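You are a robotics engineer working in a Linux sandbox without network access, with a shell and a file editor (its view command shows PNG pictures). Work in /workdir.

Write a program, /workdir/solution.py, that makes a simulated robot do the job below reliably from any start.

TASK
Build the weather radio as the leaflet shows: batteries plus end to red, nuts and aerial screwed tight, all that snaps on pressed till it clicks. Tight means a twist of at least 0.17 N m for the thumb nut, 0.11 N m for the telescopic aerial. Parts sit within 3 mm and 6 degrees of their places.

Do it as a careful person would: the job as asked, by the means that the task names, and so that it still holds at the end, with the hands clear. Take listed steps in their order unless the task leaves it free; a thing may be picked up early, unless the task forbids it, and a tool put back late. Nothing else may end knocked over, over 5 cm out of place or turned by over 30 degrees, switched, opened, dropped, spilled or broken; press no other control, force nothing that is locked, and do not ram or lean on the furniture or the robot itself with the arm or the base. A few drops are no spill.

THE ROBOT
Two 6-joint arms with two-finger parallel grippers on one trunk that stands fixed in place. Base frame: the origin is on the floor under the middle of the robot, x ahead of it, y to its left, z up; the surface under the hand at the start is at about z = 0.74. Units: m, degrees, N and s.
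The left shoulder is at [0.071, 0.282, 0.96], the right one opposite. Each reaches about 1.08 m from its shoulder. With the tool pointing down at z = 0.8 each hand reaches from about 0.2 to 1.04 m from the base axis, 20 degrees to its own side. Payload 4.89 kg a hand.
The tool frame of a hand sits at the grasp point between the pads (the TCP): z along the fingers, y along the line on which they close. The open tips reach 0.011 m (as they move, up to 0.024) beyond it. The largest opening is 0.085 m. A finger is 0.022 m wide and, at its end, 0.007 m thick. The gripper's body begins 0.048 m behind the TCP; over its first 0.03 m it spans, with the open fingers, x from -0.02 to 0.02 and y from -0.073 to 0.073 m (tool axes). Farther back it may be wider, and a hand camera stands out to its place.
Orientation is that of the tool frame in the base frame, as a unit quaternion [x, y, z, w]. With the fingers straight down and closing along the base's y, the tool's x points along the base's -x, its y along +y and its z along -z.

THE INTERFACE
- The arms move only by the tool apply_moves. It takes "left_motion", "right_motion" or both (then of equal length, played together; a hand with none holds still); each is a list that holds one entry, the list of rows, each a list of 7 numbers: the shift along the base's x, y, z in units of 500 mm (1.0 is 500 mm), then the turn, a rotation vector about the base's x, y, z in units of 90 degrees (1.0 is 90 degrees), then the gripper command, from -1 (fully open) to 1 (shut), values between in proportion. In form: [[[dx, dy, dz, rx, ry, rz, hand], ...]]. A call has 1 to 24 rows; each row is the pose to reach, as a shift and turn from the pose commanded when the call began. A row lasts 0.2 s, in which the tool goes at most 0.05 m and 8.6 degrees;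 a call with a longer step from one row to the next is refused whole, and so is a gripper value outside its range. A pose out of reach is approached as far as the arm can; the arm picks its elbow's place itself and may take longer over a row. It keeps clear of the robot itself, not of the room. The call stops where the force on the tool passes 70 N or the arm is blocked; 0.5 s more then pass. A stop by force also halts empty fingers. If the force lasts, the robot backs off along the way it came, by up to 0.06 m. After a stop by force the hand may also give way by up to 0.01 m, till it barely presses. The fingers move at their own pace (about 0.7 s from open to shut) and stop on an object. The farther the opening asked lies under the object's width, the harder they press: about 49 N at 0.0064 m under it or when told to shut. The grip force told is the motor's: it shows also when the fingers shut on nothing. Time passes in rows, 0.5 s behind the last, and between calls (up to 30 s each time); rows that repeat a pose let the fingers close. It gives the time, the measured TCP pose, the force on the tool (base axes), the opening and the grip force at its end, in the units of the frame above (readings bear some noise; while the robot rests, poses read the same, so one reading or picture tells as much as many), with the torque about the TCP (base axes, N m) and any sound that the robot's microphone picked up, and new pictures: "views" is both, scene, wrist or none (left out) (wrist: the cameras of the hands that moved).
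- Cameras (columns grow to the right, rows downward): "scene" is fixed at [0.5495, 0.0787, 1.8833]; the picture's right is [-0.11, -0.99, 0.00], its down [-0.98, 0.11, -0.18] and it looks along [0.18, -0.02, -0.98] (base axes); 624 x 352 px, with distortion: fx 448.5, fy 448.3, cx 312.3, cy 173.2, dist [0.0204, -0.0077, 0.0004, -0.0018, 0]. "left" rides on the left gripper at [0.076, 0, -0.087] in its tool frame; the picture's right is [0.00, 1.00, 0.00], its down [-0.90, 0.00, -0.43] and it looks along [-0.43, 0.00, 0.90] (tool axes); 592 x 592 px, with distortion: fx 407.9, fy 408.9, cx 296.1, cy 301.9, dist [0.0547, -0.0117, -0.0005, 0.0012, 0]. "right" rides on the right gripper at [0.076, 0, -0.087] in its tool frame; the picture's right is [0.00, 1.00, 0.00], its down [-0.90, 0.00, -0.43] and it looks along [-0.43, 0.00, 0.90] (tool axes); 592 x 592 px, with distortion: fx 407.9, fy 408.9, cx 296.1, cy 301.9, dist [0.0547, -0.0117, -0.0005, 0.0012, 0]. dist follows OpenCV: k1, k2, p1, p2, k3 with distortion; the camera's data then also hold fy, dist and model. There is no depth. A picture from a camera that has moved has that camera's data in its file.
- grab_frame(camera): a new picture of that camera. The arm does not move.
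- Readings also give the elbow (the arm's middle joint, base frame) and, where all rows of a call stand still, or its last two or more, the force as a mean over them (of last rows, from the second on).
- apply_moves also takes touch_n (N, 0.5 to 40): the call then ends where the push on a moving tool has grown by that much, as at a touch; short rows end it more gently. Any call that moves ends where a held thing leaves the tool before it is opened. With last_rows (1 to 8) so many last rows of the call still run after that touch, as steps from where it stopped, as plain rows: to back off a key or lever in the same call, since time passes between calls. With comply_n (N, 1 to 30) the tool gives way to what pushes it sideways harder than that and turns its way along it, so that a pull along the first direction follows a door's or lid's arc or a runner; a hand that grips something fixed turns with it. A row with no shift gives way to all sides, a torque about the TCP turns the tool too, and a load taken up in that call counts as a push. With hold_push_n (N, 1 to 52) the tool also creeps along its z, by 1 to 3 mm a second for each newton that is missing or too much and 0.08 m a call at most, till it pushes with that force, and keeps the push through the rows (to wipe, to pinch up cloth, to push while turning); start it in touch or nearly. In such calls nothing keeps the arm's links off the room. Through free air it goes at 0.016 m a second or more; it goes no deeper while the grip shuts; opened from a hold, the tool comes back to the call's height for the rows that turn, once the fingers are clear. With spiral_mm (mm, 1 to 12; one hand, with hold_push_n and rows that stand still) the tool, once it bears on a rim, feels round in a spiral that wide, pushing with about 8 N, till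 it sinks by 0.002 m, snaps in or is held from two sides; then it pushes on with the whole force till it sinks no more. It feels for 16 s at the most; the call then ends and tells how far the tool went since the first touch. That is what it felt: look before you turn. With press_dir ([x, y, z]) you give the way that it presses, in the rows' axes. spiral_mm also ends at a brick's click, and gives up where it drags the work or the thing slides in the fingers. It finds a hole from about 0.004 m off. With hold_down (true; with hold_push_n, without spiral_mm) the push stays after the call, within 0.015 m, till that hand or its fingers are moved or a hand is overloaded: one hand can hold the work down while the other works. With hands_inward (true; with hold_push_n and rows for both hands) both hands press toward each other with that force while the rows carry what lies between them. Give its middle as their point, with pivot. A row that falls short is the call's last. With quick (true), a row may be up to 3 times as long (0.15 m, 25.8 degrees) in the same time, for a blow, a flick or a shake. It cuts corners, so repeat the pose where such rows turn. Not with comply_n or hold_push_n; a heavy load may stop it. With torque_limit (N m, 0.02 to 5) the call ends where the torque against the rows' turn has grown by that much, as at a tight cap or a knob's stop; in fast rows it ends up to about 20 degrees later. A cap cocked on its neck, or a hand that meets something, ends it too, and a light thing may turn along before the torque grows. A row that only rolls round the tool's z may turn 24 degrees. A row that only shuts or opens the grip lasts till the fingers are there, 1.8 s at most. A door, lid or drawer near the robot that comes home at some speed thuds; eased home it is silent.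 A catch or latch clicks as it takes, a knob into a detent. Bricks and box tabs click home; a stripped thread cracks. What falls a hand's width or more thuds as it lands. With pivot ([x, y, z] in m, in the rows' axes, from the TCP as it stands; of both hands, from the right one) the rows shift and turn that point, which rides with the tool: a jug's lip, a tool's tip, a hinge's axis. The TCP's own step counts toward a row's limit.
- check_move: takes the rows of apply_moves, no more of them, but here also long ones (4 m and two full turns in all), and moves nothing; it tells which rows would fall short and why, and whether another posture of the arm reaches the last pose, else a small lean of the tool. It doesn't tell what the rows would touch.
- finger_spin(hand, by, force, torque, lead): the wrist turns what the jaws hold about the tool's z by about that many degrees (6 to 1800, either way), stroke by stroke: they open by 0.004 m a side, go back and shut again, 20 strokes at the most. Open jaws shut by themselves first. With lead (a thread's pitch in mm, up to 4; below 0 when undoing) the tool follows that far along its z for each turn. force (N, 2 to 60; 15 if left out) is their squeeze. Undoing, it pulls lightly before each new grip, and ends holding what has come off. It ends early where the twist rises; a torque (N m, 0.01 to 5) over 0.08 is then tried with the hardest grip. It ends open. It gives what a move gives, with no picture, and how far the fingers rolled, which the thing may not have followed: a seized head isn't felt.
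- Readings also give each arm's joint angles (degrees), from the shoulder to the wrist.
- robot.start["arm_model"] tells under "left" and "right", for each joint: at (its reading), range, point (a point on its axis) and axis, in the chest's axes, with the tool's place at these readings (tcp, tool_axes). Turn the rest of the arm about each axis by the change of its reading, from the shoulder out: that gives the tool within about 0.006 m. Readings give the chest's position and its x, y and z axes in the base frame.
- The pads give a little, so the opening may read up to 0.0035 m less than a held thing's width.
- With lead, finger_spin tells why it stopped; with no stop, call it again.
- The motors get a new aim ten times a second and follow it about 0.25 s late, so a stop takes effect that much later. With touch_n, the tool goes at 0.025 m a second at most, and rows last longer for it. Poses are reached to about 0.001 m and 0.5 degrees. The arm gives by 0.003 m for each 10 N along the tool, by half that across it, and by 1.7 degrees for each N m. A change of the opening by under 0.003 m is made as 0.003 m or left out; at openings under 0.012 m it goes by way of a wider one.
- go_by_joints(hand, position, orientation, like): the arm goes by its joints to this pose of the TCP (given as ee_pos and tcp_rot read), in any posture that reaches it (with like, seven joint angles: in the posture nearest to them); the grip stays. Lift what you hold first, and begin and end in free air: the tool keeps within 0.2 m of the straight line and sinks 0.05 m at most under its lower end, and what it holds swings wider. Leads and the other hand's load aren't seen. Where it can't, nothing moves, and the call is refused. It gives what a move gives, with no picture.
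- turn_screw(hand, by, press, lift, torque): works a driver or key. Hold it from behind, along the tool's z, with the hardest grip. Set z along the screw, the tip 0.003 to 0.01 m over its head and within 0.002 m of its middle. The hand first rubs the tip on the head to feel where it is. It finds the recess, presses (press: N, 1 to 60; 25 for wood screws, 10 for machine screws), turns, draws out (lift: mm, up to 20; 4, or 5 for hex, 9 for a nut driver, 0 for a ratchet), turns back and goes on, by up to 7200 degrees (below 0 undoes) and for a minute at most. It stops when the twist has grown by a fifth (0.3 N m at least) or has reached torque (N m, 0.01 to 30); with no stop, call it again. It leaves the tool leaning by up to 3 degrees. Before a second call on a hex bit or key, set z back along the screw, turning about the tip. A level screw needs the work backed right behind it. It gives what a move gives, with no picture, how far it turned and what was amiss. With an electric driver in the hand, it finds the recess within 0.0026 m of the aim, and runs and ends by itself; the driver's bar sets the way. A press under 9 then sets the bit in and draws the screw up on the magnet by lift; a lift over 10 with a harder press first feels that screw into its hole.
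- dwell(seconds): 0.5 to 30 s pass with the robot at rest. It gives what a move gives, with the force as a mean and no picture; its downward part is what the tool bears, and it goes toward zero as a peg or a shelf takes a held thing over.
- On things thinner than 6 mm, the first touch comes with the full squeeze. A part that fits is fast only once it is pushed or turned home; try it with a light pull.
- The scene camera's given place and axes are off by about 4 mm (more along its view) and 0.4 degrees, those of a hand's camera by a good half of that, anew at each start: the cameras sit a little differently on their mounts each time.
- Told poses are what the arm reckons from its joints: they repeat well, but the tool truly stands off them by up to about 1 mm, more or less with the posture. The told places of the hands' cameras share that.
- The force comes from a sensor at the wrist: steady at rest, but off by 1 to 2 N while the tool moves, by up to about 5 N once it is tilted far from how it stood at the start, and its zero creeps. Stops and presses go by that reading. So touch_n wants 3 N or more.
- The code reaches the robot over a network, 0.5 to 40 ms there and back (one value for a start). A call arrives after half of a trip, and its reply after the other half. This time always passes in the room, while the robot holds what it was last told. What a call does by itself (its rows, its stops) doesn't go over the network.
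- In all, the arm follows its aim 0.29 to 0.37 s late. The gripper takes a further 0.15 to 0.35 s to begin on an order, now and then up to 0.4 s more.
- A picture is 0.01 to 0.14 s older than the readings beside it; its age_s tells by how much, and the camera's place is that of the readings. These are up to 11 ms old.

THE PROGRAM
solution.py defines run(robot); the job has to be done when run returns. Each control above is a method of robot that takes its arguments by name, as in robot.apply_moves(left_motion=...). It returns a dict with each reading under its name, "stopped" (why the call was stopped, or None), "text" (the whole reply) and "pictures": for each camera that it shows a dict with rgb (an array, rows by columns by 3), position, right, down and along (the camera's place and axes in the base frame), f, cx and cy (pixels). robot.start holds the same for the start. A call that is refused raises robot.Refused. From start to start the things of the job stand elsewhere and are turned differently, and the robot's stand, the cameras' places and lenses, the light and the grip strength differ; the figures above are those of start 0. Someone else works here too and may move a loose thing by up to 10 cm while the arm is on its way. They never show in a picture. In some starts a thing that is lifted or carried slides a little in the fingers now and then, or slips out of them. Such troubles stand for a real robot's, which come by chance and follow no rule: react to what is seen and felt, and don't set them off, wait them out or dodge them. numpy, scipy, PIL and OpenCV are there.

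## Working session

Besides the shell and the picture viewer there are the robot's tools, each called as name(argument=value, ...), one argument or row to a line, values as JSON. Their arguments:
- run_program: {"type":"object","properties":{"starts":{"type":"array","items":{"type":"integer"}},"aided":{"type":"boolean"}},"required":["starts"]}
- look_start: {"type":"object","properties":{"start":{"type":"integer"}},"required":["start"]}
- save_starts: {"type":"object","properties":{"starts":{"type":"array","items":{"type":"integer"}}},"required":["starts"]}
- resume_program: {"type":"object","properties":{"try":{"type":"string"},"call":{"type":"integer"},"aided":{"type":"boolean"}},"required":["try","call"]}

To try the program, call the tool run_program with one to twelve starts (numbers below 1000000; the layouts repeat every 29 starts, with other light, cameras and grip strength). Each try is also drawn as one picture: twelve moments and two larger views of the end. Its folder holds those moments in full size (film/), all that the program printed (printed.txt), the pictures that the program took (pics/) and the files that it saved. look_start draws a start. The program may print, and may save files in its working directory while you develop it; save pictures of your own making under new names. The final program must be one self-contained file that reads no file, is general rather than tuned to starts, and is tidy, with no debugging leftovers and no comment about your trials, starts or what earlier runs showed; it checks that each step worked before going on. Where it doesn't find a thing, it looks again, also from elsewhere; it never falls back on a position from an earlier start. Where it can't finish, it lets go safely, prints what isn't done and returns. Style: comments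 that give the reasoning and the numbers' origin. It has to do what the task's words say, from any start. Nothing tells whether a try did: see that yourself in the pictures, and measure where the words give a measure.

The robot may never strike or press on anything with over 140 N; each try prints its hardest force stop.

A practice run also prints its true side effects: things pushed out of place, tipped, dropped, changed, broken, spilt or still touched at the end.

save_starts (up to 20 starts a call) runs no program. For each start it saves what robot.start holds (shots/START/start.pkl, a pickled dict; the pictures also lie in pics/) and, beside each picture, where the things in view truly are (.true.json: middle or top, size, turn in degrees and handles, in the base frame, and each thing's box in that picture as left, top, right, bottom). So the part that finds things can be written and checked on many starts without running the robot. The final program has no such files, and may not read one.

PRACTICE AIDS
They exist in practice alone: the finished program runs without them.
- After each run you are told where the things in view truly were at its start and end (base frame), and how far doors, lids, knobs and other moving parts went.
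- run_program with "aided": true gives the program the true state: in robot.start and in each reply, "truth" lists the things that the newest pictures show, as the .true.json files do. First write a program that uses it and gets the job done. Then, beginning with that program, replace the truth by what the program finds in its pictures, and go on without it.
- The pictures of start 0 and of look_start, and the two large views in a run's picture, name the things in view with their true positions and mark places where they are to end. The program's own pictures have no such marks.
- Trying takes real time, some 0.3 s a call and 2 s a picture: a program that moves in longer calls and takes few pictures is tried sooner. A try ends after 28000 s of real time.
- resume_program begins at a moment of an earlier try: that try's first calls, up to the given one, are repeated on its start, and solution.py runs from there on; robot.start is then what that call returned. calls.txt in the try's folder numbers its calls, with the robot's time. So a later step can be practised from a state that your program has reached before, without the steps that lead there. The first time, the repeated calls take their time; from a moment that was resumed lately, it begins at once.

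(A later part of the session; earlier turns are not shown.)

```bash
cd /workdir && cat src/g_find.py src/h_bench.py src/i_plan.py
```

```text
# ---------------------------------------------------------------------------------------------
# Finding things
# ---------------------------------------------------------------------------------------------

class Grid:
    """Square cells on a level plane; a row holds one y."""

    def __init__(self, low, high, cell):
        self.origin, self.cell = np.array(low[:2], float), cell
        self.size = tuple(int(n) + 1 for n in (np.array(high[:2]) - self.origin) / cell)

    def points(self, z):
        rows, columns = np.indices(self.size[::-1])
        return np.dstack([self.origin[0] + self.cell * columns, self.origin[1] + self.cell * rows, 0 * rows + z])

    def index(self, points):
        at = np.clip(np.round((points[..., :2] - self.origin) / self.cell).astype(int), 0, np.subtract(self.size, 1))
        return at[..., 1], at[..., 0]


def stencils(shape, rest, cell):
    """A resting shape seen from straight above: (colour, height, mask) for each colour that shows low down,
    and the mask of a band around it."""
    gap = 0.003 + 0.08 * shape.radius                     # large things have wide shadows
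    half = int((shape.radius + gap + 0.008) / cell)
    grid = Grid([-half * cell] * 2, [(half + 0.5) * cell] * 2, cell)
    eye = 30 * Z
    depth, solid = shape.cast(carry(inverse(rest), eye), unit(grid.points(0).reshape(-1, 3) - eye) @ rest[:3, :3])
    tint = np.where(depth < np.inf, shape.tint[solid], -1).reshape(grid.size)
    height = carry(rest, shape.centre)[solid, 2].reshape(grid.size)
    masks = [(t, np.median(height[tint == t]), tint == t) for t in np.unique(tint) if t > TINT['top']]
    outside = cv2.distanceTransform(np.uint8(tint < 0), cv2.DIST_L2, 3) * cell
    return ([m for m in masks if m[2].sum() > 0.035 * (tint >= 0).sum() and m[1] < 0.06],
            (outside > gap) & (outside < gap + 0.007))


def guesses(views, explained, kind, rest, low, high, level, allowed):
    """Allowed poses between two corners where a resting thing would account for the colours that are not yet
    explained, with nothing strange around it: (merit, pose) each."""
    grid = Grid(low, high, max(0.002, kind.shape.radius / 30))
    masks, band = stencils(kind.shape, rest, grid.cell)
    layers = []
    for tint, z, mask in masks:
        seen = sum(view.flattened(1, grid, level + z) for view in views)
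        like = sum(view.flattened(view.likeness(tint) * (1 - 0.8 * known), grid, level + z)
                   for view, known in zip(views, explained))
        layers.append(((like + 0.03) / (seen + 0.2), np.float32(mask) / mask.sum(), 1 / len(masks)))
    # The thing's own flanks hide part of the band, so each cell of it counts as the best view shows it.
    z = level + min(0.02, carry(rest, kind.shape.middle)[2])
    clear = np.max([view.flattened(known, grid, z) for view, known in zip(views, explained)], 0)
    clear[sum(view.flattened(1, grid, z) for view in views) < 0.5] = 0.6
    layers.append((clear, np.float32(band) / band.sum(), 0.5))
    found, points, middle = [], grid.points(level), (len(band) - 1) / 2
    headings = kind.headings(rest, np.clip(0.5 / kind.shape.radius, 5, 15))
    for half in np.array_split(headings, 1 + (headings[-1] > 180)):         # ends can look much alike
        merits = np.ones((len(half), *clear.shape), np.float32)
        for merit, heading in zip(merits, half):
            M = cv2.getRotationMatrix2D((middle, middle), -float(heading), 1)
            for like, mask, power in layers:
                merit *= np.maximum(cv2.filter2D(like, -1, cv2.warpAffine(mask, M, mask.shape)), 1e-4) ** power
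        best = merits.max(0) * allowed(points)
        for _ in range(3):
            row, column = map(int, np.unravel_index(best.argmax(), best.shape))
            heading = half[merits[:, row, column].argmax()]
            found.append((best[row, column] ** (2 / 3), pose(points[row, column]) @ spin(Z, heading) @ rest))
            cv2.circle(best, (column, row), int(max(0.015, 0.4 * kind.shape.radius) / grid.cell), 0, -1)
    return found


FLAT = [0.01, 0.01, 1e-4, 1e-4, 1e-4, 0.2]            # leeway of a thing that rests on something level
ASKEW = [0.005, 0.005, 0.004, 0.15, 0.15, 0.1]        # and of one that may lie on an edge or a rib


def find(views, kind, bodies, low, high, rests, levels, allowed):
    """The likeliest pose of a thing of a kind, besides the bodies known, and its merit (0 to 1)."""
    explained = [view.explained(bodies) for view in views]
    found = [guess for rest in rests for level in levels
             for guess in guesses(views, explained, kind, rest, low, high, level, allowed)]
    best = (0.0, None)
    for merit, T in sorted(found, key=lambda guess: -guess[0])[:8]:
        if merit > best[0]:
            near = neighbours(bodies, kind.shape, T)
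            T, share = fit(views, kind.shape, T, FLAT, near, (int(7 + 90 * kind.shape.radius), 8, 5, 3), 200)
            best = max(best, (merit * share, T), key=lambda guess: guess[0])
    return best


def neighbours(bodies, shape, T, within=0.04):
    """The bodies close enough to a shape to hide part of it or to show behind it."""
    middle = carry(T, shape.middle)[None]
    return [(other, at) for other, at in bodies if other.distance(carry(inverse(at), middle))[0] < shape.radius + within]


def top_bounds(views):
    """The corners of the part of the work top that holds the kit: its front and left edge as seen, and behind and
    to the right as far as the views go. The floor can look like the top, but the top's edge lies between them."""
    grid = Grid((0.4, -0.7), (1.2, 0.75), 0.004)
    labels = ndimage.label(np.any([ndimage.binary_erosion(view.flattened(view.plain, grid, TABLE) > 0.9) for view in views], 0))[0]
    top = labels == 1 + np.bincount(labels.ravel())[1:].argmax()
    front = np.percentile(top.argmax(1)[top.sum(1) > 20], 15) - 2
    left = len(top) + 1 - np.percentile(top[::-1].argmax(0)[top.sum(0) > 20], 15)
    return grid.origin + (front * grid.cell, 0), np.array([1.2, grid.origin[1] + left * grid.cell])


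# ---------------------------------------------------------------------------------------------
# The work top: what is where, and how much room there is
# ---------------------------------------------------------------------------------------------

AMPLE = 0.03                                  # room beyond this isn't worked out
SURE = 0.25                                   # things score 0.3 to 0.85, look-alikes mostly under 0.2


class Bench:
    def __init__(self):
        self.things = []
        self.grid = Grid((0.4, -0.8), (1.35, 0.7), 0.007)
        self.low = self.high = self.on_top = None
        self.foreign = np.zeros(self.grid.size[::-1], bool)
        self.clutter = np.ones((1, *self.foreign.shape))

    def measure(self, views):
        self.low, self.high = top_bounds(views)
        points = self.grid.points(TABLE)[..., :2]
        self.on_top = ((points > self.low + 0.012) & (points < (9, self.high[1] - 0.012))).all(2)

    def one(self, name):
        return next((thing for thing in self.things if thing.kind.name == name), None)

    def bodies(self, *but):
        return [(thing.shape, thing.T) for thing in self.things if thing not in but]

    def place_radio(self, T):
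        """The chassis has been seen at a pose, and all that is in it with it."""
        for thing in self.things:
            if thing.seat is not None:
                thing.T = T @ thing.seat

    def allowed(self, *but):
        """Tells for points whether a thing can lie there on the top: not in a foreign patch, nor under a large part."""
        large = [(t.shape, t.T) for t in self.things if t.kind.name in ('chassis', 'panel', 'lid') and t not in but]
        free = ~self.foreign & ~self.footprint(large)
        return lambda points: free[self.grid.index(points)]

    def carve(self, views):
        """Marks all else that stands on the top: whatever rises from cells that show neither the bare top nor
        a known thing, as high as no view passes over it. Patches wider than any part, such as the leaflet
        with its drawings of the parts, are foreign and never searched."""
        known = [view.bare | (cv2.dilate(np.uint8(view.painted(self.bodies()) != TINT['top']),
                                         np.ones((25, 25), np.uint8))[::2, ::2] > 0) for view in views]
        layers = [self.on_top]
        for z in TABLE + self.grid.cell * np.arange(40):
            solid = layers[-1] & (sum(view.flattened(k, self.grid, z) for view, k in zip(views, known)) < 0.5)
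            layers.append(ndimage.binary_opening(solid, np.ones((3, 3))))     # rims of shadows are thinner
        self.foreign = ndimage.binary_dilation(ndimage.binary_opening(layers[1], np.ones((11, 11))), np.ones((7, 7)))
        self.clutter = ndimage.distance_transform_edt(~np.array(layers[1:] + [layers[0] & False] * 16)) * self.grid.cell

    def room(self, spheres, *but):
        """How far each sphere (x, y, z, radius) is from everything on the top."""
        centres, radius = spheres[..., :3].reshape(-1, 3), spheres[..., 3].ravel()
        layer = np.clip(np.round((centres[:, 2] - TABLE) / self.grid.cell).astype(int), 0, len(self.clutter) - 1)
        room = np.minimum(self.clutter[(layer, *self.grid.index(centres))] - radius, AMPLE)
        for shape, T in self.bodies(*but):
            near = np.flatnonzero(np.linalg.norm(centres - carry(T, shape.middle), axis=1) - radius < shape.radius + AMPLE)
            if len(near):
                room[near] = np.minimum(room[near], shape.distance(carry(inverse(T), centres[near])) - radius[near])
        return room.reshape(spheres.shape[:-1])

    def footprint(self, bodies):
        cells = np.zeros(self.foreign.shape, np.uint8)
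        for shape, T in bodies:
            rows, columns = self.grid.index(carry(T, shape.corners).reshape(-1, 3))
            cv2.fillConvexPoly(cells, cv2.convexHull(np.int32(np.c_[columns, rows])), 1)
        return cells > 0

    def floor_room(self, bodies):
        """For each cell, how far it is from the bodies, the clutter and the top's edges."""
        return np.minimum(ndimage.distance_transform_edt(self.on_top & ~self.footprint(bodies)) * self.grid.cell,
                          self.clutter[0])

    def spots(self, thing, towards, keep_free=()):
        """Free poses in which a thing can be put down, in every rest and heading, on the way to a point."""
        room = np.float32(self.floor_room(self.bodies(thing) + list(keep_free)))
        points, found = self.grid.points(TABLE), []
        detour = sum(np.linalg.norm(points - end, axis=2) for end in (thing.middle, towards))
        detour += 3 * np.maximum(points[..., 0] - 0.78, 0)                   # leaning grips need reach to spare
        n = int(thing.shape.radius / self.grid.cell) + 1
        row, column = np.array(room.shape) // 2
        for rest in thing.kind.rests:
            for heading in thing.kind.headings(rest, 30):
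                turned = spin(Z, heading) @ rest
                cells = self.footprint([(thing.shape, pose(points[row, column]) @ turned)])
                around = cv2.erode(room, np.uint8(cells[row - n:row + n + 1, column - n:column + n + 1]))
                merit = np.where(around > 0.016, np.minimum(around, 0.05) - 0.06 * detour, -9.0)
                for _ in range(4):
                    best = np.unravel_index(merit.argmax(), merit.shape)
                    if merit[best] > -9:
                        found.append(pose(points[best]) @ turned)
                    merit[np.linalg.norm(points - points[best], axis=2) < 0.12] = -9
        return found


# ---------------------------------------------------------------------------------------------
# Planning grips and ways
# ---------------------------------------------------------------------------------------------

GAPS = (0.022, 0.014, 0.008)                  # how much wider than a thing the fingers open, if there is room
LIFT, STEEPEST = 0.025, 70                    # a part is first lifted straight up so far; a hand leans so far at most
HANDLING = 1.5                                # the cost of one more pick, in the units of strain()

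Hold = collections.namedtuple('Hold', 'cost arm grip tool opening')


def strain(arm, tools, lift, steepest):
    """How awkward tool poses are (inf: the hand can't come to them, or can't lift from them). Fingers straight down
    cost nothing, a lean of 40 degrees costs 1, and so do pads that stand 12 degrees out of level."""
    joints, spare = arm.solve(tools)
    for other in (raised(tools, lift), backed(tools, LOOK)):
        spare = np.minimum(spare, arm.solve(other)[1])
    lean, tilt = np.degrees(np.arccos(np.clip(-tools[..., 2, 2], -1, 1))), np.degrees(np.arcsin(tools[..., 2, 1].clip(-1, 1)))
    cost = (lean / 40) ** 2 + (tilt / 12) ** 2 + (joints[..., 5] / 5) ** 4 + 0.3 * np.exp(-np.abs(spare) / 0.008)
    cost += 5 * np.minimum(tools[..., 1, 3] * arm.out, 0) ** 2               # the other arm's side is its own
    return np.where((spare > 0.003) & (lean < steepest) & (np.abs(tilt) < 20), cost, np.inf)


def tightness(bench, arm, thing, T, tool, width, gaps=GAPS):
    """How tight it is for a hand that comes along its fingers and shuts them on a thing at a pose, as a cost
    (inf: there is no room), and how far the fingers are best opened."""
    best = (np.inf, None)
    shut = arm.spheres(tool, width)
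    if (shut[:, 2] - shut[:, 3]).min() > TABLE + 0.5 * MM and bench.room(shut, thing).min() > 0.5 * MM:
        for gap in gaps:
            opening, cost = min(width + gap, FULL_OPENING), 10 * (gaps[0] - gap)
            if cost < best[0]:
                coming = np.repeat(arm.spheres(tool, opening)[None], 5, 0)
                coming[..., :3] -= np.outer(np.linspace(0, 1, 5) ** 1.5 * LOOK, tool[:3, 2])[:, None]
                room = bench.room(coming, thing).min()
                own = (thing.shape.distance(carry(inverse(T), coming[0, :, :3])) - coming[0, :, 3]).min()
                if min(room, own) > 0.5 * MM:
                    best = min(best, (cost + 0.6 * max(0, 1 - room / 0.008), opening))
    return best


def best_hold(bench, arm, thing, T, grip, lift=LIFT, steepest=STEEPEST, symmetries=None, gaps=GAPS):
    """The best of the alike ways for an arm to have a grip on a thing at a pose; it costs inf if there is none."""
    tools = T @ (thing.kind.symmetries if symmetries is None else symmetries) @ grip.tool
    costs = strain(arm, tools, lift, steepest)
    best = Hold(np.inf, arm, grip, None, None)
    for i in np.argsort(costs):
        if costs[i] < best.cost:
            cost, opening = tightness(bench, arm, thing, T, tools[i], grip.width, gaps)
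            if costs[i] + cost < best.cost:
                best = Hold(costs[i] + cost, arm, grip, tools[i], opening)
    return best


def plan(bench, arms, thing, goals, spots=(), lift=LIFT, steepest=STEEPEST):
    """The cheapest way to bring a thing to one of the goals, if need be by way of spots where it changes hands
    or grips: a list of (hold to take it, pose to bring it to, hold there), or None. It is a shortest path
    between poses and grips; only the links on the best path so far are checked for room."""
    poses = [thing.T, *goals, *spots]
    limits = np.array([(LIFT, STEEPEST)] + [(lift, steepest)] * len(goals) + [(LIFT, STEEPEST)] * len(spots))
    ways = list(itertools.product(arms, thing.kind.grips))
    alike = np.array(poses)[:, None] @ thing.kind.symmetries
    costs = np.array([strain(arm, alike @ grip.tool, LIFT, limits[:, 1:]).min(1) for arm, grip in ways]).T
    holds, n = {}, len(poses)
    while True:
        graph = np.full((n + len(ways),) * 2, np.inf)
        graph[:n, n:] = costs + HANDLING / 2
        total, before = csgraph.dijkstra(csgraph.csgraph_from_dense(graph, null_value=np.inf), directed=False,
                                         indices=0, return_predecessors=True)
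        path = [1 + int(total[1:1 + len(goals)].argmin())]
        if total[path[0]] == np.inf:
            return None
        while path[0]:
            path.insert(0, before[path[0]])
        links = [(min(pair), max(pair) - n) for pair in zip(path, path[1:])]
        unchecked = [link for link in links if link not in holds]
        if not unchecked:
            return [(holds[take], poses[put[0]], holds[put]) for take, put in zip(links[::2], links[1::2])]
        for p, w in unchecked:
            holds[p, w] = best_hold(bench, ways[w][0], thing, poses[p], ways[w][1], *limits[p])
            costs[p, w] = holds[p, w].cost


def plan_seating(bench, arms, thing, step):
    """Looks for spots only if no single grip does it at a low cost."""
    seat = bench.one('chassis').T @ step.seat
    legs = plan(bench, arms, thing, [seat], (), HOVER, step.steepest)
    if legs and legs[0][0].cost + legs[0][2].cost < HANDLING:
        return legs
    return plan(bench, arms, thing, [seat], bench.spots(thing, seat[:3, 3]), HOVER, step.steepest)


def route(bench, arm, goal):
    """Ways that lead the hand and its load to a pose, each to be ended before the next: the lowest arch
    that keeps 15 mm from everything, or near its ends as much as these allow. None if there is none."""
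    def spheres(T):
        load = carry(T @ arm.in_hand, arm.load.shape.block) if arm.load else np.zeros((0, 3))
        return np.r_[arm.spheres(T, max(arm.opening, arm.asked)), np.c_[load, np.zeros(len(load))]]

    def over(T, level):
        """The pose lifted till its lowest point is on a level, and drawn in as far as the arm's reach asks."""
        lowest = (spheres(T)[:, 2] - spheres(T)[:, 3]).min()
        T, inward = raised(T, max(0, level - lowest)), pose(0.005 * unit((arm.base - T[:3, 3]) * (1, 1, 0)))
        for _ in range(40):
            if arm.reaches(T):
                break
            T = inward @ T
        return T

    # A thing may have been moved since it was last seen, so longer ways keep above all loose parts.
    far = np.linalg.norm(goal[:2, 3] - arm.T[:2, 3]) > 0.05
    for level in TABLE + np.array([0, 0.06, 0.08, 0.1, 0.13, 0.16, 0.2, 0.25, 0.3])[int(far):]:
        stops = [arm.T, over(arm.T, level), over(goal, level), goal]
        if not all(arm.reaches(T, 0) for T in stops[1:]):
            continue
        ways = [arm.sweep(A, B) for A, B in zip(stops, stops[1:]) if not np.allclose(A, B, atol=1e-5)]
        rows = np.array([spheres(T) for T in [arm.T] + sum(ways, [])])
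        rows = np.concatenate([np.linspace(a, b, 4, endpoint=False) for a, b in zip(rows, rows[1:])] + [rows[-1:]])
        room = np.minimum(bench.room(rows, arm.load), rows[..., 2] - rows[..., 3] - TABLE)
        needed = np.min([room[end] + 0.15 * np.linalg.norm((rows - rows[end])[..., :2], axis=2) for end in (0, -1)], 0)
        if (room >= np.minimum(0.015, 0.6 * needed - MM)).all():
            return ways
    return None


def within_reach(arms, chassis):
    """Whether each seat of chassis poses can be worked on from straight above, as screwing and pressing need."""
    tcp = np.array([step.seat[:3, 3] + (step.kind.grips[0].tool[2, 3] * step.seat[2, 2] + HOVER + 0.01) * Z for step in STEPS])
    tools = np.tile(FINGERS_DOWN, (len(chassis), len(tcp), 1, 1))
    tools[..., :3, 3] = np.array([carry(T, tcp) for T in chassis])
    return np.any([arm.reaches(tools, 0.005) for arm in arms], 0).all(1)


def plan_chassis(bench, arms):
    """The nearest place within reach to slide the chassis to: its poses on the way, and the parts in that way."""
    chassis = bench.one('chassis')
    twists = np.array([(-x, y, 0, 0, 0, np.radians(turn)) for x in np.arange(0, 0.25, 0.01)
                       for y in np.arange(-0.2, 0.21, 0.02) for turn in (0, -12, 12, -24, 24)])
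    effort = np.linalg.norm(twists * (1, 1, 0, 0, 0, 0.2), axis=1)
    good = within_reach(arms, [twisted(chassis.T, twist, chassis.middle) for twist in twists])
    loose = [thing for thing in bench.things if thing.kind.grips and thing.kind.name not in ('chassis', 'aerial')]
    fixed_room = bench.floor_room(bench.bodies(chassis, *loose))
    # The fingers need 2 cm between a part and the chassis' wall.
    margins = [ndimage.distance_transform_edt(~bench.footprint([(t.shape, t.T)])) * bench.grid.cell < 0.02 for t in loose]
    under = bench.footprint([(CHASSIS, chassis.T)])
    best = (np.inf, None, None)
    for i in np.argsort(effort):
        if good[i] and effort[i] < best[0]:
            way = [twisted(chassis.T, twists[i] * s, chassis.middle) for s in np.linspace(0, 1, 5)]
            swept = bench.footprint([(CHASSIS, T) for T in way]) & ~under
            blocking = [thing for thing, margin in zip(loose, margins) if (margin & swept).any()]
            cost = effort[i] + sum(0.05 + thing.shape.radius for thing in blocking)
            if cost < best[0] and fixed_room[swept].min(initial=1) > 0.012:
                best = (cost, way, blocking)
    return best[1:]
```

```bash
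cd /workdir && cat dev/lib.py dev/p1.py dev/p2.py dev/p5.py dev/p6.py dev/mk.py; ls /tmp/*.pkl | wc -l; ls runs/016_start29 start0 start0/pics pics
```

```text
import glob,pickle,os,time,sys
for _f in sorted(glob.glob('/workdir/src/[a-z]_*.py')): exec(compile(open(_f).read(),_f,'exec'))
def load(f): return pickle.load(open(f,'rb'))
def rundir(l): return glob.glob(f'/workdir/runs/01[678]_start{l+29}')[0]
class FakeArm:
    def __init__(s,side): s.side=side; s.mount_error=np.eye(4); s.top_colour=None
def mkview(f,arm,b=None):
    p=load(f); arm.T,arm.opening=p['T'],p['opening']; return View(p,arm,b)
def survey_views(l):
    arms=[FakeArm('left'),FakeArm('right')]; V=[];Cv=[]; b=Bench()
    for a in arms:
        vs=[mkview(f'{rundir(l)}/{a.side}_s{k}.pkl',a,b) for k in range(4)]; a.top_colour=np.median([v.patches[0][1] for v in vs],0); V+=vs
        Cv+=[mkview(f'{rundir(l)}/{a.side}_c{k}.pkl',a,b) for k in range(3)]
    b.measure(V)
    return arms,V,Cv
def draw(v,items,sc=2,crop=None,gamma=0.8):
    im=cv2.resize((255*(np.clip(v.rgb,0,255)/255)**gamma).astype(np.uint8)[:,:,::-1],None,fx=sc,fy=sc,interpolation=cv2.INTER_CUBIC)
    allp=[]
    for it in items:
        shape,T=it[:2]; o=Outline(v,shape,T,it[2] if len(it)>2 else (),3000); px=v.project(carry(T,o.points)); off,w=o.match(T,3); allp.append(px)
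        for p,a,b in zip(px,off,w):
            cv2.circle(im,tuple(np.round((p+0.5)*sc-0.5).astype(int)),1 if sc>1.5 else 0,(0,255,0) if b>0 and abs(a)<1.5 else (255,0,255),-1)
    if crop:
        c=np.vstack(allp); c=((c.min(0)+c.max(0))/2*sc).astype(int) if len(c) else np.array([300,300])*sc
        c=np.int32(c); im=cv2.copyMakeBorder(im,crop,crop,crop,crop,0)[c[1]:c[1]+2*crop,c[0]:c[0]+2*crop]
    return np.ascontiguousarray(im)
def sheet(ims,cols,f='/workdir/dev/m.png'):
    ims=list(ims)
    while len(ims)%cols: ims.append(ims[0]*0)
    cv2.imwrite(f,np.vstack([np.hstack(ims[i:i+cols]) for i in range(0,len(ims),cols)]))
def yaw(T): return np.degrees(np.arctan2(T[1,0],T[0,0]))
TRUE={'chassis':'radio chassis','panel':'radio panel','lid':'battery lid','battery':'radio battery','aerial':'telescopic aerial','crank':'winding crank','bulb':'alert lamp','cap':'lamp dome','stand':'parts rest','tray':'battery rest'}
from lib import *
cv2.setNumThreads(1)
# survey offline -> bench pickles
def survey(l):
    arms,V,Cv=survey_views(l); b=V[0].bench; out=[]
    for k in KINDS.values():
        if k.name=='loudspeaker': b.carve(V)
        for i in range(k.count):
            lo,hi=b.low-.01,b.high+.01
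            if k.name=='aerial': c=b.one('stand').middle; lo,hi=c-.1,c+.1
            m,T=find(V,k,b.bodies(),lo,hi,k.rests[:1],(TABLE+.008*(k.name=='aerial'),),b.allowed())
            t=Thing(k,T)
            if k.name=='chassis': t.T=calibrate(V+Cv,arms,CHASSIS,T); t.seat=np.eye(4)
            if m>SURE or k.name=='chassis': b.things.append(t)
            out.append(f"{k.name[:5]} {m*100:.0f}")
    b.carve(V+Cv)
    print(l,np.round([b.low[0],b.high[1]],3),', '.join(out),flush=True)
    pickle.dump((list((t.kind.name,t.T) for t in b.things),[a.mount_error for a in arms]),open(f'/tmp/found{l}.pkl','wb'))
    things=b.things; b.things=[]; b.clutter=np.float32(b.clutter); pickle.dump(b.__dict__|{'grid':None},open(f'/tmp/bench{l}.pkl','wb'))
for l in map(int,sys.argv[1:]): survey(l)
from lib import *
def bench_of(l):
    b=Bench.__new__(Bench); b.__dict__.update(load(f'/tmp/bench{l}.pkl')); b.grid=Grid((0.4, -0.8), (1.35, 0.7), 0.007)
    b.things=[Thing(KINDS[n],T) for n,T in load(f'/tmp/found{l}.pkl')[0]]; b.one('chassis').seat=np.eye(4); return b
def plot(b,label,extra=()):
    h=(b.clutter==0).sum(0); im=np.zeros((*h.shape,3),np.uint8); im[b.on_top]=90; im[h>0]=np.c_[100+0*h[h>0],0*h[h>0],np.clip(60+h[h>0]*6,0,255)]
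    im[b.foreign&(h==0)]=(60,90,60); im=cv2.resize(im,None,fx=2,fy=2,interpolation=0)
    for k,(shape,T) in enumerate(b.bodies()+list(extra)):
        c=((carry(T,shape.corners).reshape(-1,3)[:,:2]-b.grid.origin)/b.grid.cell+.5)*2
        if k<len(b.things): cv2.fillConvexPoly(im,cv2.convexHull(np.int32(c)),tuple(map(float,np.clip(PALETTE[shape.tint[0]][::-1]*200,0,255))))
        else: cv2.polylines(im,[cv2.convexHull(np.int32(c))],True,(0,255,0))
    im=np.ascontiguousarray(im.transpose(1,0,2)[::-1,::-1][10:-25,15:-5]); cv2.putText(im,label,(4,16),0,.6,(0,255,255)); return im
class FR: pass
def mkarms(l):
    r=FR(); r.start=load(f'{rundir(l)}/start.pkl'); A=[Arm(r,'left'),Arm(r,'right')]
    for a in A: a.load=None
    return A
if __name__=='__main__':
    ims=[]
    for l in range(29):
        b=bench_of(l); A=mkarms(l); t0=time.time(); way,bl=plan_chassis(b,A); c=b.one('chassis').T
        print(l,np.round(c[:2,3],3),round(yaw(c)),None if way is None else (np.round((way[-1]-c)[:2,3],2),round(turn_between(c,way[-1])[2]),[t.kind.name for t in bl]),f'{time.time()-t0:.1f}s',flush=True)
        ims.append(plot(b,str(l),[(CHASSIS,way[-1])] if way else []))
    sheet(ims,5)
# planner dry run
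from p2 import *
def desc(h): return f"{h.arm.side[0]}{angle(h.tool[:3,2],-Z):.0f}/{h.grip.width*1000:.0f}:{h.cost:.1f}"
def goto(b,A,a,T,tag,out):
    for o in A:
        if o is not a and not np.allclose(o.T,o.home):
            if route(b,o,o.home) is None: out.append('NOPARK')
            o.T=o.home
    r=route(b,a,T)
    if r is None: out.append('NOROUTE-'+tag)
    else:
        other=A[a is A[0]]; S=other.spheres(other.home,.085)
        d=min((np.linalg.norm(a.spheres(P,.04)[-20:,None,:3]-S[None,-20:,:3],axis=2)-a.spheres(P,.04)[-20:,3:]-S[None,-20:,3]).min() for w in r for P in w[::2]) if r else 1
        if d<.05: out.append(f'NEAR{d:.2f}')
    a.T=T
def do(b,A,t,legs,out,lift):
    for k,(h,P,h2) in enumerate(legs):
        a=h.arm; a.opening=a.asked=h.opening; goto(b,A,a,backed(h.tool,LOOK),'pick',out)
        a.load,a.in_hand=t,inverse(h.grip.tool); a.opening=h.grip.width; a.asked=0; a.T=raised(h.tool,.025)
        goto(b,A,a,raised(h2.tool,lift if k==len(legs)-1 else .025),'put',out); a.load=None; t.T=P; a.T=backed(h2.tool,LOOK); a.opening=a.asked=h2.opening
for l in map(int,sys.argv[1:]):
    t0=time.time(); b=bench_of(l); A=mkarms(l); out=[]; n=0
    for a in A: a.T=a.home
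    way,bl=plan_chassis(b,A); c=b.one('chassis')
    for t in bl:
        legs=plan(b,A,t,b.spots(t,way[-1][:3,3],[(CHASSIS,T) for T in way]),lift=.025)
        out.append('clear '+t.kind.name[:5]+' '+(' '.join(desc(h)+'>'+desc(h2) for h,P,h2 in legs) if legs else 'NOPLAN'))
        if legs: do(b,A,t,legs,out,.025); n+=len(legs)
    if not np.allclose(way[0],way[-1]):
        legs=plan(b,A,c,[way[-1]],lift=.025); out.append('drag '+(' '.join(desc(h)+'>'+desc(h2) for h,P,h2 in legs) if legs else 'NOPLAN')); b.place_radio(way[-1])
    for s in STEPS:
        seat=c.T@s.seat; ts=[t for t in b.things if t.kind is s.kind and t.seat is None]
        if not ts: out.append(s.kind.name[:5]+' missing'); continue
        P=[(plan_seating(b,A,t,s),t) for t in ts]; P=[p for p in P if p[0]]
        if not P: out.append(s.kind.name[:5]+' NOPLAN'); t=ts[0]
        else:
            legs,t=min(P,key=lambda p:sum(h.cost+h2.cost+HANDLING for h,_,h2 in p[0])); n+=len(legs)
            if len(legs)>1 or max(legs[0][0].cost,legs[0][2].cost)>.95: out.append(s.kind.name[:5]+' '+' '.join(desc(h)+'>'+desc(h2) for h,P,h2 in legs))
            do(b,A,t,legs,out,HOVER)
        t.seat=s.seat; t.T=seat
    print(l,f'{time.time()-t0:.0f}s n={n} |',' | '.join(out),flush=True)
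from p2 import *
for spec in sys.argv[1:]:
    l,n=spec.split(':'); l=int(l); b=bench_of(l); A=mkarms(l)
    for t in b.things:
        if not t.kind.name.startswith(n): continue
        print(l,t.kind.name,np.round(t.middle,3),round(yaw(t.T)))
        for a in A:
            for g in t.kind.grips:
                tools=t.T@t.kind.symmetries@g.tool
                for T in tools:
                    j,sp=a.solve(T); 
                    if abs(T[2,1])>.3 or T[2,2]>-.4 or (sp<-.025): continue
                    S=a.spheres(T,g.width+.008); r=b.room(S,t); i=r.argmin()
                    print('  ',a.side[0],f'w{g.width*1000:.0f} lean {angle(T[:3,2],-Z):.0f} spare {sp*1000:.0f} {a.solve(raised(T,LIFT))[1]*1000:.0f} roll {np.degrees(j[5]):.0f} room {r.min()*1000:.0f} at {np.round(S[i],3)} low {(S[:,2]-S[:,3]).min()-TABLE:.4f}')
import sys,glob,pickle,numpy as np
s=''.join(open(f).read() for f in sorted(glob.glob('/workdir/src/[a-e]_*.py')))
s+=open('/workdir/dev/x.py').read().replace('@M1@',repr([m.tolist() for m in pickle.load(open('/workdir/dev/M1.pkl','rb'))]))
s+=open('/workdir/dev/'+sys.argv[1]).read()
open('/workdir/solution.py','w').write(s)
58
pics:

runs/016_start29:
calls.txt
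film.png
left_c0.pkl
left_c1.pkl
left_c2.pkl
left_s0.pkl
left_s1.pkl
left_s2.pkl
left_s3.pkl
printed.txt
right_c0.pkl
right_c1.pkl
right_c2.pkl
right_s0.pkl
right_s1.pkl
right_s2.pkl
right_s3.pkl
solution.py
start.pkl

start0:
pics

start0/pics:
000_left.json
000_left.png
000_right.json
000_right.png
000_scene.json
000_scene.png
```

```bash
cd /workdir && cat dev/x.py dev/e5.py dev/e6.py dev/e7.py dev/e8.py dev/e9.py dev/e10.py
```

```text
# experiment helpers (start 0)
import pickle
M1=@M1@
def topcol(v):
    im=v.rgb[::4,::4].reshape(-1,3); r,g,b=im.T+1
    m=(r/g>0.9)&(r/g<1.3)&(b/g>0.65)&(b/g<1.15)&(g>70)
    return np.median(im[m],0)
def yawof(T): return np.degrees(np.arctan2(T[1,0],T[0,0]))
def P(x,y,yw,z=.74): return pose([x,y,z])@spin(Z,yw)
def mm(*a): return pose(np.array(a)*MM)
def go(a,T):
    if not a.reaches(T,0): print('UNREACH',T[:3,3],a.solve(T)[1],np.degrees(a.solve(T)[0]))
    if not a.follow(a.sweep(a.T,T)): print('go stopped',a.text[:300])
def shot(a,name=None):
    r=a.robot.grab_frame(camera=a.side); p=r['pictures'][a.side]
    if name: d=dict(p); d['T']=a.T; d['opening']=a.opening; d['truth']=r.get('truth'); pickle.dump(d,open(name+'.pkl','wb'))
    v=View(p); v.balance(topcol(v)); v.T=v.told@np.array(M1[a.side=='right']); v.fing=(Shape(*finger_shape(a.opening),spacing=50),a.T.copy()); return v
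def st(a,tag,ref=None):
    t=a.text; snd=[l for l in t.split('\n') if any(k in l.lower() for k in ('sound','click','heard','microph','stopp','spiral','sank','felt'))]
    p=a.T[:3,3] if ref is None else carry(inverse(ref),a.T[:3,3])
    print(f'  {tag}: {np.round(p*1000,1)} F {a.force} w {a.opening}',snd)
def rel(A,B):
    D=inverse(A)@B; return f'{np.round(D[:3,3]*1000,1)} {np.round(turn_between(np.eye(4),D),1)}'
def head(a,p): return np.degrees(np.arctan2(p[1]-a.base[1],p[0]-a.base[0]))
def park(a): go(a,pose([0.45,0.45*a.out,1.05])@tool_turn())
KNOWN=('time_s','left_','right_','chest','left joints','right joints')
def st(a,tag,ref=None):
    snd=[l[:230].replace('the force on the tool changed by as much as was asked; the commanded pose now lies on the row\'s line, as far along as the tool got','touch') for l in a.text.split('\n') if l and not l.startswith(KNOWN)]
    p=a.T[:3,3] if ref is None else carry(inverse(ref),a.T[:3,3])
    tq=[l.split(': ')[1] for l in a.text.split('\n') if l.startswith(a.side+'_wrist_torque')]
    print(f'  {tag}: {np.round(p*1000,1)} F {a.force} tq {tq[0]} w {a.opening}',*snd)
def relax(a,ref=None):
    for k in range(5):
        f=-a.force@a.T[:3,2]
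        if f<2: break
        a.move(a.T@pose([0,0,-f/2200]),0.005); st(a,'relax',ref)
def truth(a,name,near):
    t=a.robot.grab_frame(camera=a.side).get('truth'); t=t['things'] if isinstance(t,dict) else t
    t=[x for x in t if x['name']==name]
    return min(t,key=lambda x:np.linalg.norm(np.array(x['centre'][:2])-near)) if t else None
FLAT=[.01,.01,.001,1e-4,1e-4,.1]
def pick(a,name,shape,F,K,G,w,leeway=FLAT,up=0.07):
    """F: rest frame; part = F@K; tool = F@G"""
    print(name); a.asked=w
    go(a,raised(F@G,up+0.03)); a.move(raised(F@G,up)); v=shot(a,name+'_a')
    a.move(raised(F@G,0.03)); v2=shot(a,name+'_b')
    T2,sh=fit([v,v2],shape,F@K,leeway,[v.fing]); print('  fit',rel(F,T2@inverse(K)),round(sh,2)); F=T2@inverse(K)
    a.move(F@G,0.008); a.set_fingers(0); st(a,'grip'); H=inverse(a.T)@F@K
    a.move(raised(a.T,0.03),0.01); a.move(raised(a.T,up-0.03)); v=shot(a,name+'_h')
    T2,sh=fit([v],shape,a.T@H,[.003,.003,.003,.05,.05,.05],[v.fing]); print('  inhand',rel(H,inverse(a.T)@T2),round(sh,2))
def place(a,name,S,wrel,forces=(8,15,25,40),high=0.08,over=0.025,pull=True,**kw):
    ref=pose(S[:3,3])
    go(a,raised(S,high)); a.move(raised(S,over)); shot(a,name+'_s')
    a.move(raised(S,-0.004),0.003,touch_n=4); st(a,'touch',ref)
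    for f in forces:
        a.follow([a.T]*6,hold_push_n=f,**kw); st(a,f'push {f}',ref)
    relax(a,ref)
    if pull:
        a.move(raised(a.T,0.003),0.001,touch_n=4); st(a,'pull',ref)
        a.move(raised(S,-0.004),0.003,touch_n=5); st(a,'down',ref); relax(a,ref)
    a.set_fingers(wrel); st(a,'open',ref); a.move(raised(a.T,0.07)); shot(a,name+'_e')
C=P(.8150,.0445,-90.2)
def press(a,name,top,R,forces=(10,20,25,30,35,40,45,50)):
    a.asked=0; S=pose(top+tip_reach(0)*Z)@R; ref=pose(S[:3,3])
    go(a,raised(S,.04)); a.set_fingers(0); a.move(raised(S,.008)); a.move(raised(S,-.004),.003,touch_n=4); st(a,name+' touch',ref)
    for f in forces:
        a.follow([a.T]*6,hold_push_n=f); st(a,f'push {f}',ref)
        if 'heard' in a.text: break
    a.move(raised(a.T,.06))
def run(robot):
    L,R=Arm(robot,'left'),Arm(robot,'right'); I=np.eye(4); RD=[.01,.01,.001,1e-4,1e-4,1e-4]
    press(L,'tk',carry(C,np.array([-2,-46,65])*MM),tool_turn(0))
    # crank
    Tc=np.array([[-0.9830201877946863, -0.14352994368369884, -0.1143261372314077, 0.6502954335464964], [-0.11270004666868014, -0.019435782925497785, 0.9934389512310007, 0.16769818081539659], [-0.14481025470931858, 0.9894551054030839, 0.002929935629853693, 0.7493225220204354], [0.0, 0.0, 0.0, 1.0]]); z=Tc[:3,2]; hd=np.degrees(np.arctan2(-z[1],-z[0])); print('hd',hd)
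    Tc[2,3]=.751; F=P(*Tc[:2,3],hd,.751); K=inverse(F)@Tc; side=np.sign(K[1,0])
    G=mm(-11.5,side*11,-4)@tool_turn(0,30,0)@mm(0,0,-tip_reach(.044)/MM)
    pick(L,'crank',CRANK,F,K,G,0.065,leeway=[.01,.01,1e-4,1e-3,1e-3,.1])
    H=inverse(G)@K
    best=None
    for yw in range(0,360,10):
        S=P(.70,.36,yw)@inverse(H); c=S[:3,2]@[1,0,0]
        if L.reaches(S) and (best is None or c>best[0]): best=c,yw,S
    print(best); S=best[2]
    go(L,raised(L.T,.08)); place(L,'crank',S,0.06,forces=(),high=.12,pull=False)
    G=mm(0,0,28)@tool_turn(0)
    pick(L,'crank2',CRANK,P(.70,.36,best[1]),I,G if L.reaches(P(.70,.36,best[1])@G) else G@spin(Z,180),0.04)
    place(L,'crank2',C@mm(20,36,48)@(G if L.reaches(P(.70,.36,best[1])@G) else G@spin(Z,180)),0.03,forces=(8,15),high=.06)
    press(L,'crank',carry(C,np.array([20,36,65])*MM),tool_turn(-90))
    park(L)
    G=mm(0,0,4)@tool_turn(0,15)@mm(0,0,-24.3)
    pick(R,'k2',SMALL_KNOB,P(.954,-.028,25),I,G,0.04,RD,up=0.05)
    place(R,'k2',C@mm(-95,-46,49)@spin(Z,180)@G,0.028,high=0.06,forces=(8,),pull=False)
    press(R,'k2',carry(C,np.array([-95,-46,65])*MM),tool_turn(0))
    # bulb
    Tb=np.array([[0.013673933139856686, 0.5037775577550829, 0.8637251853771606, 0.6322909149160048], [-0.004072383958689227, 0.8638268390077718, -0.5037723770699755, -0.29165473451132434], [-0.9998982144405394, 0.003371129212115704, 0.013863486085955444, 0.7447313857797754], [0.0, 0.0, 0.0, 1.0]]); z=Tb[:3,2]; hd=np.degrees(np.arctan2(-z[1],-z[0])); print('hd',hd)
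    F=P(*Tb[:2,3],hd,.747); K=spin(Y,-90)
    G=mm(-25,0,-1.8)@tool_turn(0,23,0)@mm(0,0,-tip_reach(.014)/MM)
    pick(R,'bulb',BULB,F,K,G,0.03,leeway=[.01,.01,1e-4,1e-3,1e-3,.1])
    H=inverse(G)@K
    go(R,raised(R.T,.1))
    S=min((C@mm(45,-58,30)@spin(Z,yw)@inverse(H) for yw in range(0,360,10)),key=lambda S:-S[:3,2]@[1,0.2,0]); ref=pose(S[:3,3]); a=R
    go(a,raised(S,.15)); a.move(raised(S,.04)); shot(a,'bulb_s'); a.move(raised(S,.024),.005);shot(a,'bulb_s2')
    a.move(raised(S,-.002),.003,touch_n=4); st(a,'touch',ref); shot(a,'bulb_s3')
    a.set_fingers(.02); st(a,'open',ref); shot(a,'bulb_s4'); a.move(raised(a.T,.03),.01); shot(a,'bulb_e'); print(truth(a,'alert lamp',np.zeros(2))); a.move(raised(a.T,.1))
    press(R,'bulb',carry(C,np.array([45,-58,68])*MM),tool_turn(0))
    shot(a,'bulb_e2'); print(truth(a,'alert lamp',np.zeros(2)))
    park(R)
def run(robot):
    L,R=Arm(robot,'left'),Arm(robot,'right'); I=np.eye(4); RD=[.01,.01,.001,1e-4,1e-4,1e-4]
    G=mm(0,0,36)@tool_turn(0)
    pick(L,'cap',CAP,P(.725,.232,0),I,G,0.05,RD)
    place(L,'cap',C@mm(45,-58,46)@spin(Z,90)@G,0.038,high=0.06,forces=(8,),pull=False)
    press(L,'cap',carry(C,np.array([45,-58,75])*MM),tool_turn(0))
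    G=mm(0,0,118)@tool_turn(0,12)@mm(0,0,-24.6)
    go(L,P(.664,-.2,-45,.98)@tool_turn(0,12))
    pick(L,'aer',AERIAL,P(.664,-.248,-45,.748),I,G,0.03,[.01,.01,.001,.02,.02,1e-4],up=0.05)
    a=L; go(a,raised(a.T,.03))
    S=C@mm(-122,62,46)@spin(Z,70)@G; ref=pose(S[:3,3])
    go(a,raised(S,.06)); a.move(raised(S,.025)); shot(a,'aer_s')
    a.move(raised(S,-0.004),0.003,touch_n=4); st(a,'touch',ref)
    a.follow([a.T]*6,hold_push_n=6); st(a,'push',ref); relax(a,ref)
    a.set_fingers(.03); a.move(raised(a.T,.04)); print(truth(a,'telescopic aerial',S[:2,3]))
    S=C@mm(-122,62,52)@spin(Z,70)@mm(0,0,114+24.6)@tool_turn(); a.move(raised(S,.03)); shot(a,'aer_s2'); a.set_fingers(0.018); a.move(S,.01)
    for k in range(5):
        r=robot.finger_spin(hand='left',by=1440,force=15,torque=0.14,lead=1.0); a.read(r); st(a,'spin',ref); print({k:v for k,v in r.items() if not k.startswith(('left','right','chest','text','truth'))})
        t=truth(a,'telescopic aerial',S[:2,3]); print(t)
        if 'stopped' in a.text: break
    a.set_fingers(0); st(a,'shut',ref)
    for k in range(6):
        a.move(a.T@spin(Z,4)); st(a,'twist',ref)
    a.set_fingers(.03);  st(a,'open',ref); a.move(raised(a.T,.04)); shot(a,'aer_e'); print(truth(a,'telescopic aerial',S[:2,3]))
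    park(a)
    G=mm(0,0,27.5)@tool_turn(0); a=R; a.asked=.04
    S=C@mm(45,-13,46)@spin(Z,200)@G; ref=pose(S[:3,3])
    go(a,raised(S,.07)); a.move(S,.01)
    r=robot.finger_spin(hand='right',by=720,force=15,torque=0.22,lead=1.0); a.read(r); st(a,'spin',ref)
    a.set_fingers(0); st(a,'shut',ref)
    for k in range(6):
        a.move(a.T@spin(Z,1.5)); st(a,'twist',ref)
        if abs(float(a.text.split('right_wrist_torque: [')[1].split(']')[0].split(',')[2]))>.4: break
    a.set_fingers(.04);  st(a,'open',ref); a.move(raised(a.T,.07)); park(a)
def tz(a): return float(a.text.split(a.side+'_wrist_torque: [')[1].split(']')[0].split(',')[2])
def run(robot):
    L,R=Arm(robot,'left'),Arm(robot,'right'); I=np.eye(4); a=L; L.asked=.03
    vs=[]
    for hd in (-90,0,90):
        go(a,P(.85,.14,hd,.88)@tool_turn()); vs.append(shot(a))
    C2,sh=fit(vs,PANEL,C@mm(0,0,42),FLAT); C2=C2@mm(0,0,-42); print('panel',rel(C,C2),sh)
    go(L,P(.664,-.2,-45,.98)@tool_turn(0,12))
    G=mm(0,0,84+24.6)@tool_turn()
    go(L,P(.664,-.248,-45,.92)@tool_turn(0,12))
    a.asked=.03; go(a,P(.664,-.248,-45,.895)@tool_turn()); a.move(P(.664,-.248,-45,.748)@G,.01); a.set_fingers(0); st(a,'grip')
    H=inverse(a.T)@P(.664,-.248,-45,.748)
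    a.move(raised(a.T,.03),.01); go(a,P(.7,-.1,-45,.93)@tool_turn()); v=shot(a,'aer_h')
    T2,sh=fit([v],AERIAL,a.T@H,[.003,.003,.001,.05,.05,1e-4],[v.fing]); print('  inhand',rel(H,inverse(a.T)@T2),round(sh,2))
    S=C2@mm(-122,62,46)@spin(Z,70)@G; ref=pose(S[:3,3])
    go(a,raised(S,.03)); a.move(raised(S,.016)); shot(a,'aer_s')
    a.move(raised(S,-0.004),0.003,touch_n=4); st(a,'touch',ref)
    a.follow([a.T]*6,hold_push_n=6); st(a,'push',ref); shot(a,'aer_s2')
    if a.T[2,3]-S[2,3]>.009:
        a.follow([a.T]*6,hold_push_n=8,spiral_mm=3); st(a,'spiral',ref); shot(a,'aer_s3')
    for k in range(3):
        a.follow([a.T@spin(Z,15*i) for i in range(1,5)],hold_push_n=5); st(a,'turn60',ref)
    relax(a,ref)
    for k in range(5):
        r=robot.finger_spin(hand='left',by=1440,force=15,torque=0.14,lead=1.0); a.read(r); st(a,'spin',ref)
        t=truth(a,'telescopic aerial',S[:2,3]); print(t)
        if 'stopped' in a.text: break
    a.set_fingers(0); st(a,'shut',ref)
    for k in range(6):
        a.move(a.T@spin(Z,6)); st(a,'twist',ref)
    print(truth(a,'telescopic aerial',S[:2,3]))
    a.set_fingers(.02);  st(a,'open',ref); a.move(raised(a.T,.032)); a.set_fingers(0); st(a,'ball',ref)
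    for k in range(6):
        a.move(a.T@spin(Z,6)); st(a,'twist',ref)
    a.set_fingers(.02); shot(a,'aer_e'); print(truth(a,'telescopic aerial',S[:2,3]))
def tz(a): return float(a.text.split(a.side+'_wrist_torque: [')[1].split(']')[0].split(',')[2])
def mean_tz(a,n=4):
    t=[]
    for k in range(n): a.follow([a.T]); t.append(tz(a))
    return t
def run(robot):
    L,R=Arm(robot,'left'),Arm(robot,'right'); a=L; a.asked=.04
    a.move(raised(a.T,.03)); go(a,P(.75,.25,0,.98)@tool_turn())
    A=pose([.880,.168,.786+.027]); S=A@tool_turn(-30,60,180); print(np.degrees(a.solve(S)[0]))
    S=A@tool_turn(-60,60,180); print(np.degrees(a.solve(S)[0]))
    go(a,S@mm(0,0,-100)); v=shot(a,'t_a'); a.move(S@mm(0,0,-50)); v2=shot(a,'t_b')
    T0=P(.880,.168,0,.786); T2,sh=fit([v,v2],AERIAL,T0,[.003,.003,1e-4,1e-4,1e-4,1e-4],[v.fing]); print(rel(T0,T2),sh)
    S=pose(T2[:3,3]-T0[:3,3])@S
    a.move(S,.01); print('zero',mean_tz(a)); a.set_fingers(0); st(a,'shut'); print(mean_tz(a))
    for k in range(14):
        a.move(twisted(a.T,np.r_[0,0,0,0,0,np.radians(-2)],a.T[:3,3])); st(a,'twist'); print(mean_tz(a,3), turn_between(S,a.T)[2],truth(a,'telescopic aerial',S[:2,3])['yaw'],(truth(a,'radio panel',S[:2,3]) or {}).get('yaw') if k%4==0 else '')
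    a.set_fingers(.04); a.move(a.T@mm(0,0,-80))
def tz(a): return float(a.text.split(a.side+'_wrist_torque: [')[1].split(']')[0].split(',')[2])
def ty(a,name,near):
    t=a.robot.apply_moves(left_motion=[[[0,0,0,0,0,0,1]]],views='none').get('truth')
    return truth(a,name,near)['yaw']
def run(robot):
    L,R=Arm(robot,'left'),Arm(robot,'right'); a=L; a.asked=.04
    a.move(raised(a.T,.03)); go(a,P(.75,.25,0,.98)@tool_turn())
    A=pose([.880,.168,.786+.027]); S=A@tool_turn(-10,55,180)@spin(Z,0)
    S=A@tool_turn(-35,55,180)
    go(a,S@mm(0,0,-100)); a.move(S,.02)
    for j in range(3):
        st(a,'free'); a.set_fingers(0); st(a,'shut')
        for k in range(3):
            B=a.T; a.follow([twisted(B,np.r_[0,0,0,0,0,np.radians(-2*i)],S[:3,3]) for i in range(1,6)],**({'comply_n':2} if j==1 else {})); st(a,'twist'); print(turn_between(S,a.T)[2],truth(a,'telescopic aerial',S[:2,3])['yaw'])
        a.set_fingers(.03); st(a,'open'); a.move(S)
    a.set_fingers(.04); a.move(a.T@mm(0,0,-120)); 
    go(a,P(.7,.2,0,.98)@tool_turn(-90))
    S=P(.807,.169,0,.786+.0275)@tool_turn(0)
    go(a,raised(S,.17)@mm(30,0,0)); a.move(raised(S,.05)); a.move(S,.01); st(a,'free'); a.set_fingers(0); st(a,'shut')
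    for k in range(10):
        a.follow([a.T@spin(Z,1.5),a.T@spin(Z,3)]); st(a,'twist')
        if k%2: print(turn_between(S,a.T)[2],truth(a,'thumb nut',S[:2,3])['yaw'])
    a.set_fingers(.035); a.move(raised(a.T,.05))
SWEET=np.array([-np.sin(np.radians(13.5)),0,np.cos(np.radians(13.5))]); EYE=np.array([.076,0,-.087])
def vp(a,target,dist,lean,roll):
    R=tool_turn(head(a,target),lean,roll); return pose(target-R[:3,:3]@(EYE+dist*SWEET))@R
def snap(a,name):
    r=a.robot.grab_frame(camera=a.side); d=dict(r['pictures'][a.side]); d['T']=a.T; d['opening']=a.opening; d['truth']=r.get('truth'); d['side']=a.side
    pickle.dump(d,open(name+'.pkl','wb')); t=d['truth']; return t['things'] if isinstance(t,dict) else t
def run(robot):
    L,R=Arm(robot,'left'),Arm(robot,'right'); seen=[]
    pickle.dump(robot.start,open('start.pkl','wb'))
    park(R); ch=[t for t in robot.start['truth'] if t['name']=='radio chassis'] if not isinstance(robot.start['truth'],dict) else []
    for a,ys in ((L,(.36,.10)),(R,(-.40,-.14))):
        for k,(x,y) in enumerate([(.7,ys[0]),(.98,ys[0]),(.98,ys[1]),(.7,ys[1])]):
            go(a,vp(a,np.array([x,y,.74]),.38,15,150*a.out)); seen+=snap(a,f'{a.side}_s{k}')
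        c=np.array([t for t in seen+ch if t['name']=='radio chassis'][0]['centre'])
        for k,(roll,lean,dist) in enumerate([(90,15,.27),(0,0,.27),(-90,15,.22)]):
            while not a.reaches(vp(a,c,dist,lean,roll*a.out)): lean+=5
            go(a,vp(a,c,dist,lean,roll*a.out)); snap(a,f'{a.side}_c{k}')
        if a is L: park(a)
```

View /workdir/start0/pics/000_scene.png

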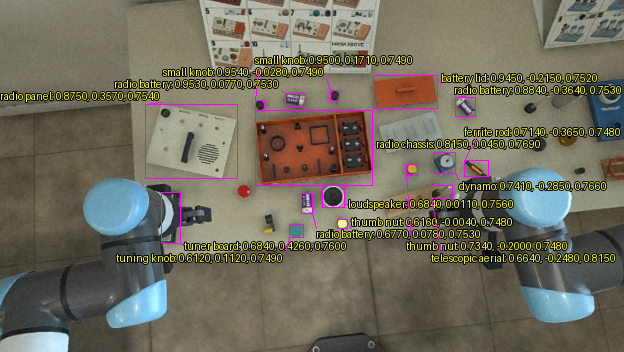

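```bash
cd /workdir && ls runs/01[0-5]_start0 | head -120; nproc; free -g; du -sh runs shots
```

```text
runs/010_start0:
calls.txt
film.png
k1_a.pkl
k1_b.pkl
k1_e.pkl
k1_h.pkl
k1_s.pkl
k2_a.pkl
k2_b.pkl
k2_e.pkl
k2_h.pkl
k2_s.pkl
nut1_a.pkl
nut1_b.pkl
nut1_e.pkl
nut1_h.pkl
nut1_s.pkl
nut2_a.pkl
nut2_b.pkl
nut2_e.pkl
nut2_h.pkl
nut2_s.pkl
printed.txt
solution.py
tk_a.pkl
tk_b.pkl
tk_e.pkl
tk_h.pkl
tk_s.pkl

runs/011_start0:
bulb_a.pkl
bulb_b.pkl
bulb_e.pkl
bulb_e2.pkl
bulb_h.pkl
bulb_s.pkl
bulb_s2.pkl
bulb_s3.pkl
bulb_s4.pkl
calls.txt
crank2_a.pkl
crank2_b.pkl
crank2_e.pkl
crank2_h.pkl
crank2_s.pkl
crank_a.pkl
crank_b.pkl
crank_e.pkl
crank_h.pkl
crank_s.pkl
film.png
k2_a.pkl
k2_b.pkl
k2_e.pkl
k2_h.pkl
k2_s.pkl
printed.txt
solution.py

runs/012_start0:
aer_a.pkl
aer_b.pkl
aer_e.pkl
aer_h.pkl
aer_s.pkl
aer_s2.pkl
calls.txt
cap_a.pkl
cap_b.pkl
cap_e.pkl
cap_h.pkl
cap_s.pkl
film.png
printed.txt
solution.py

runs/013_start0:
aer_e.pkl
aer_h.pkl
aer_s.pkl
aer_s2.pkl
calls.txt
film.png
printed.txt
solution.py

runs/014_start0:
calls.txt
film.png
printed.txt
solution.py
t_a.pkl
t_b.pkl

runs/015_start0:
calls.txt
film.png
printed.txt
solution.py
2
               total        used        free      shared  buff/cache   available
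Mem:               3           0           3           0           0           3
Swap:              0           0           0
753M	runs
112M	shots
```

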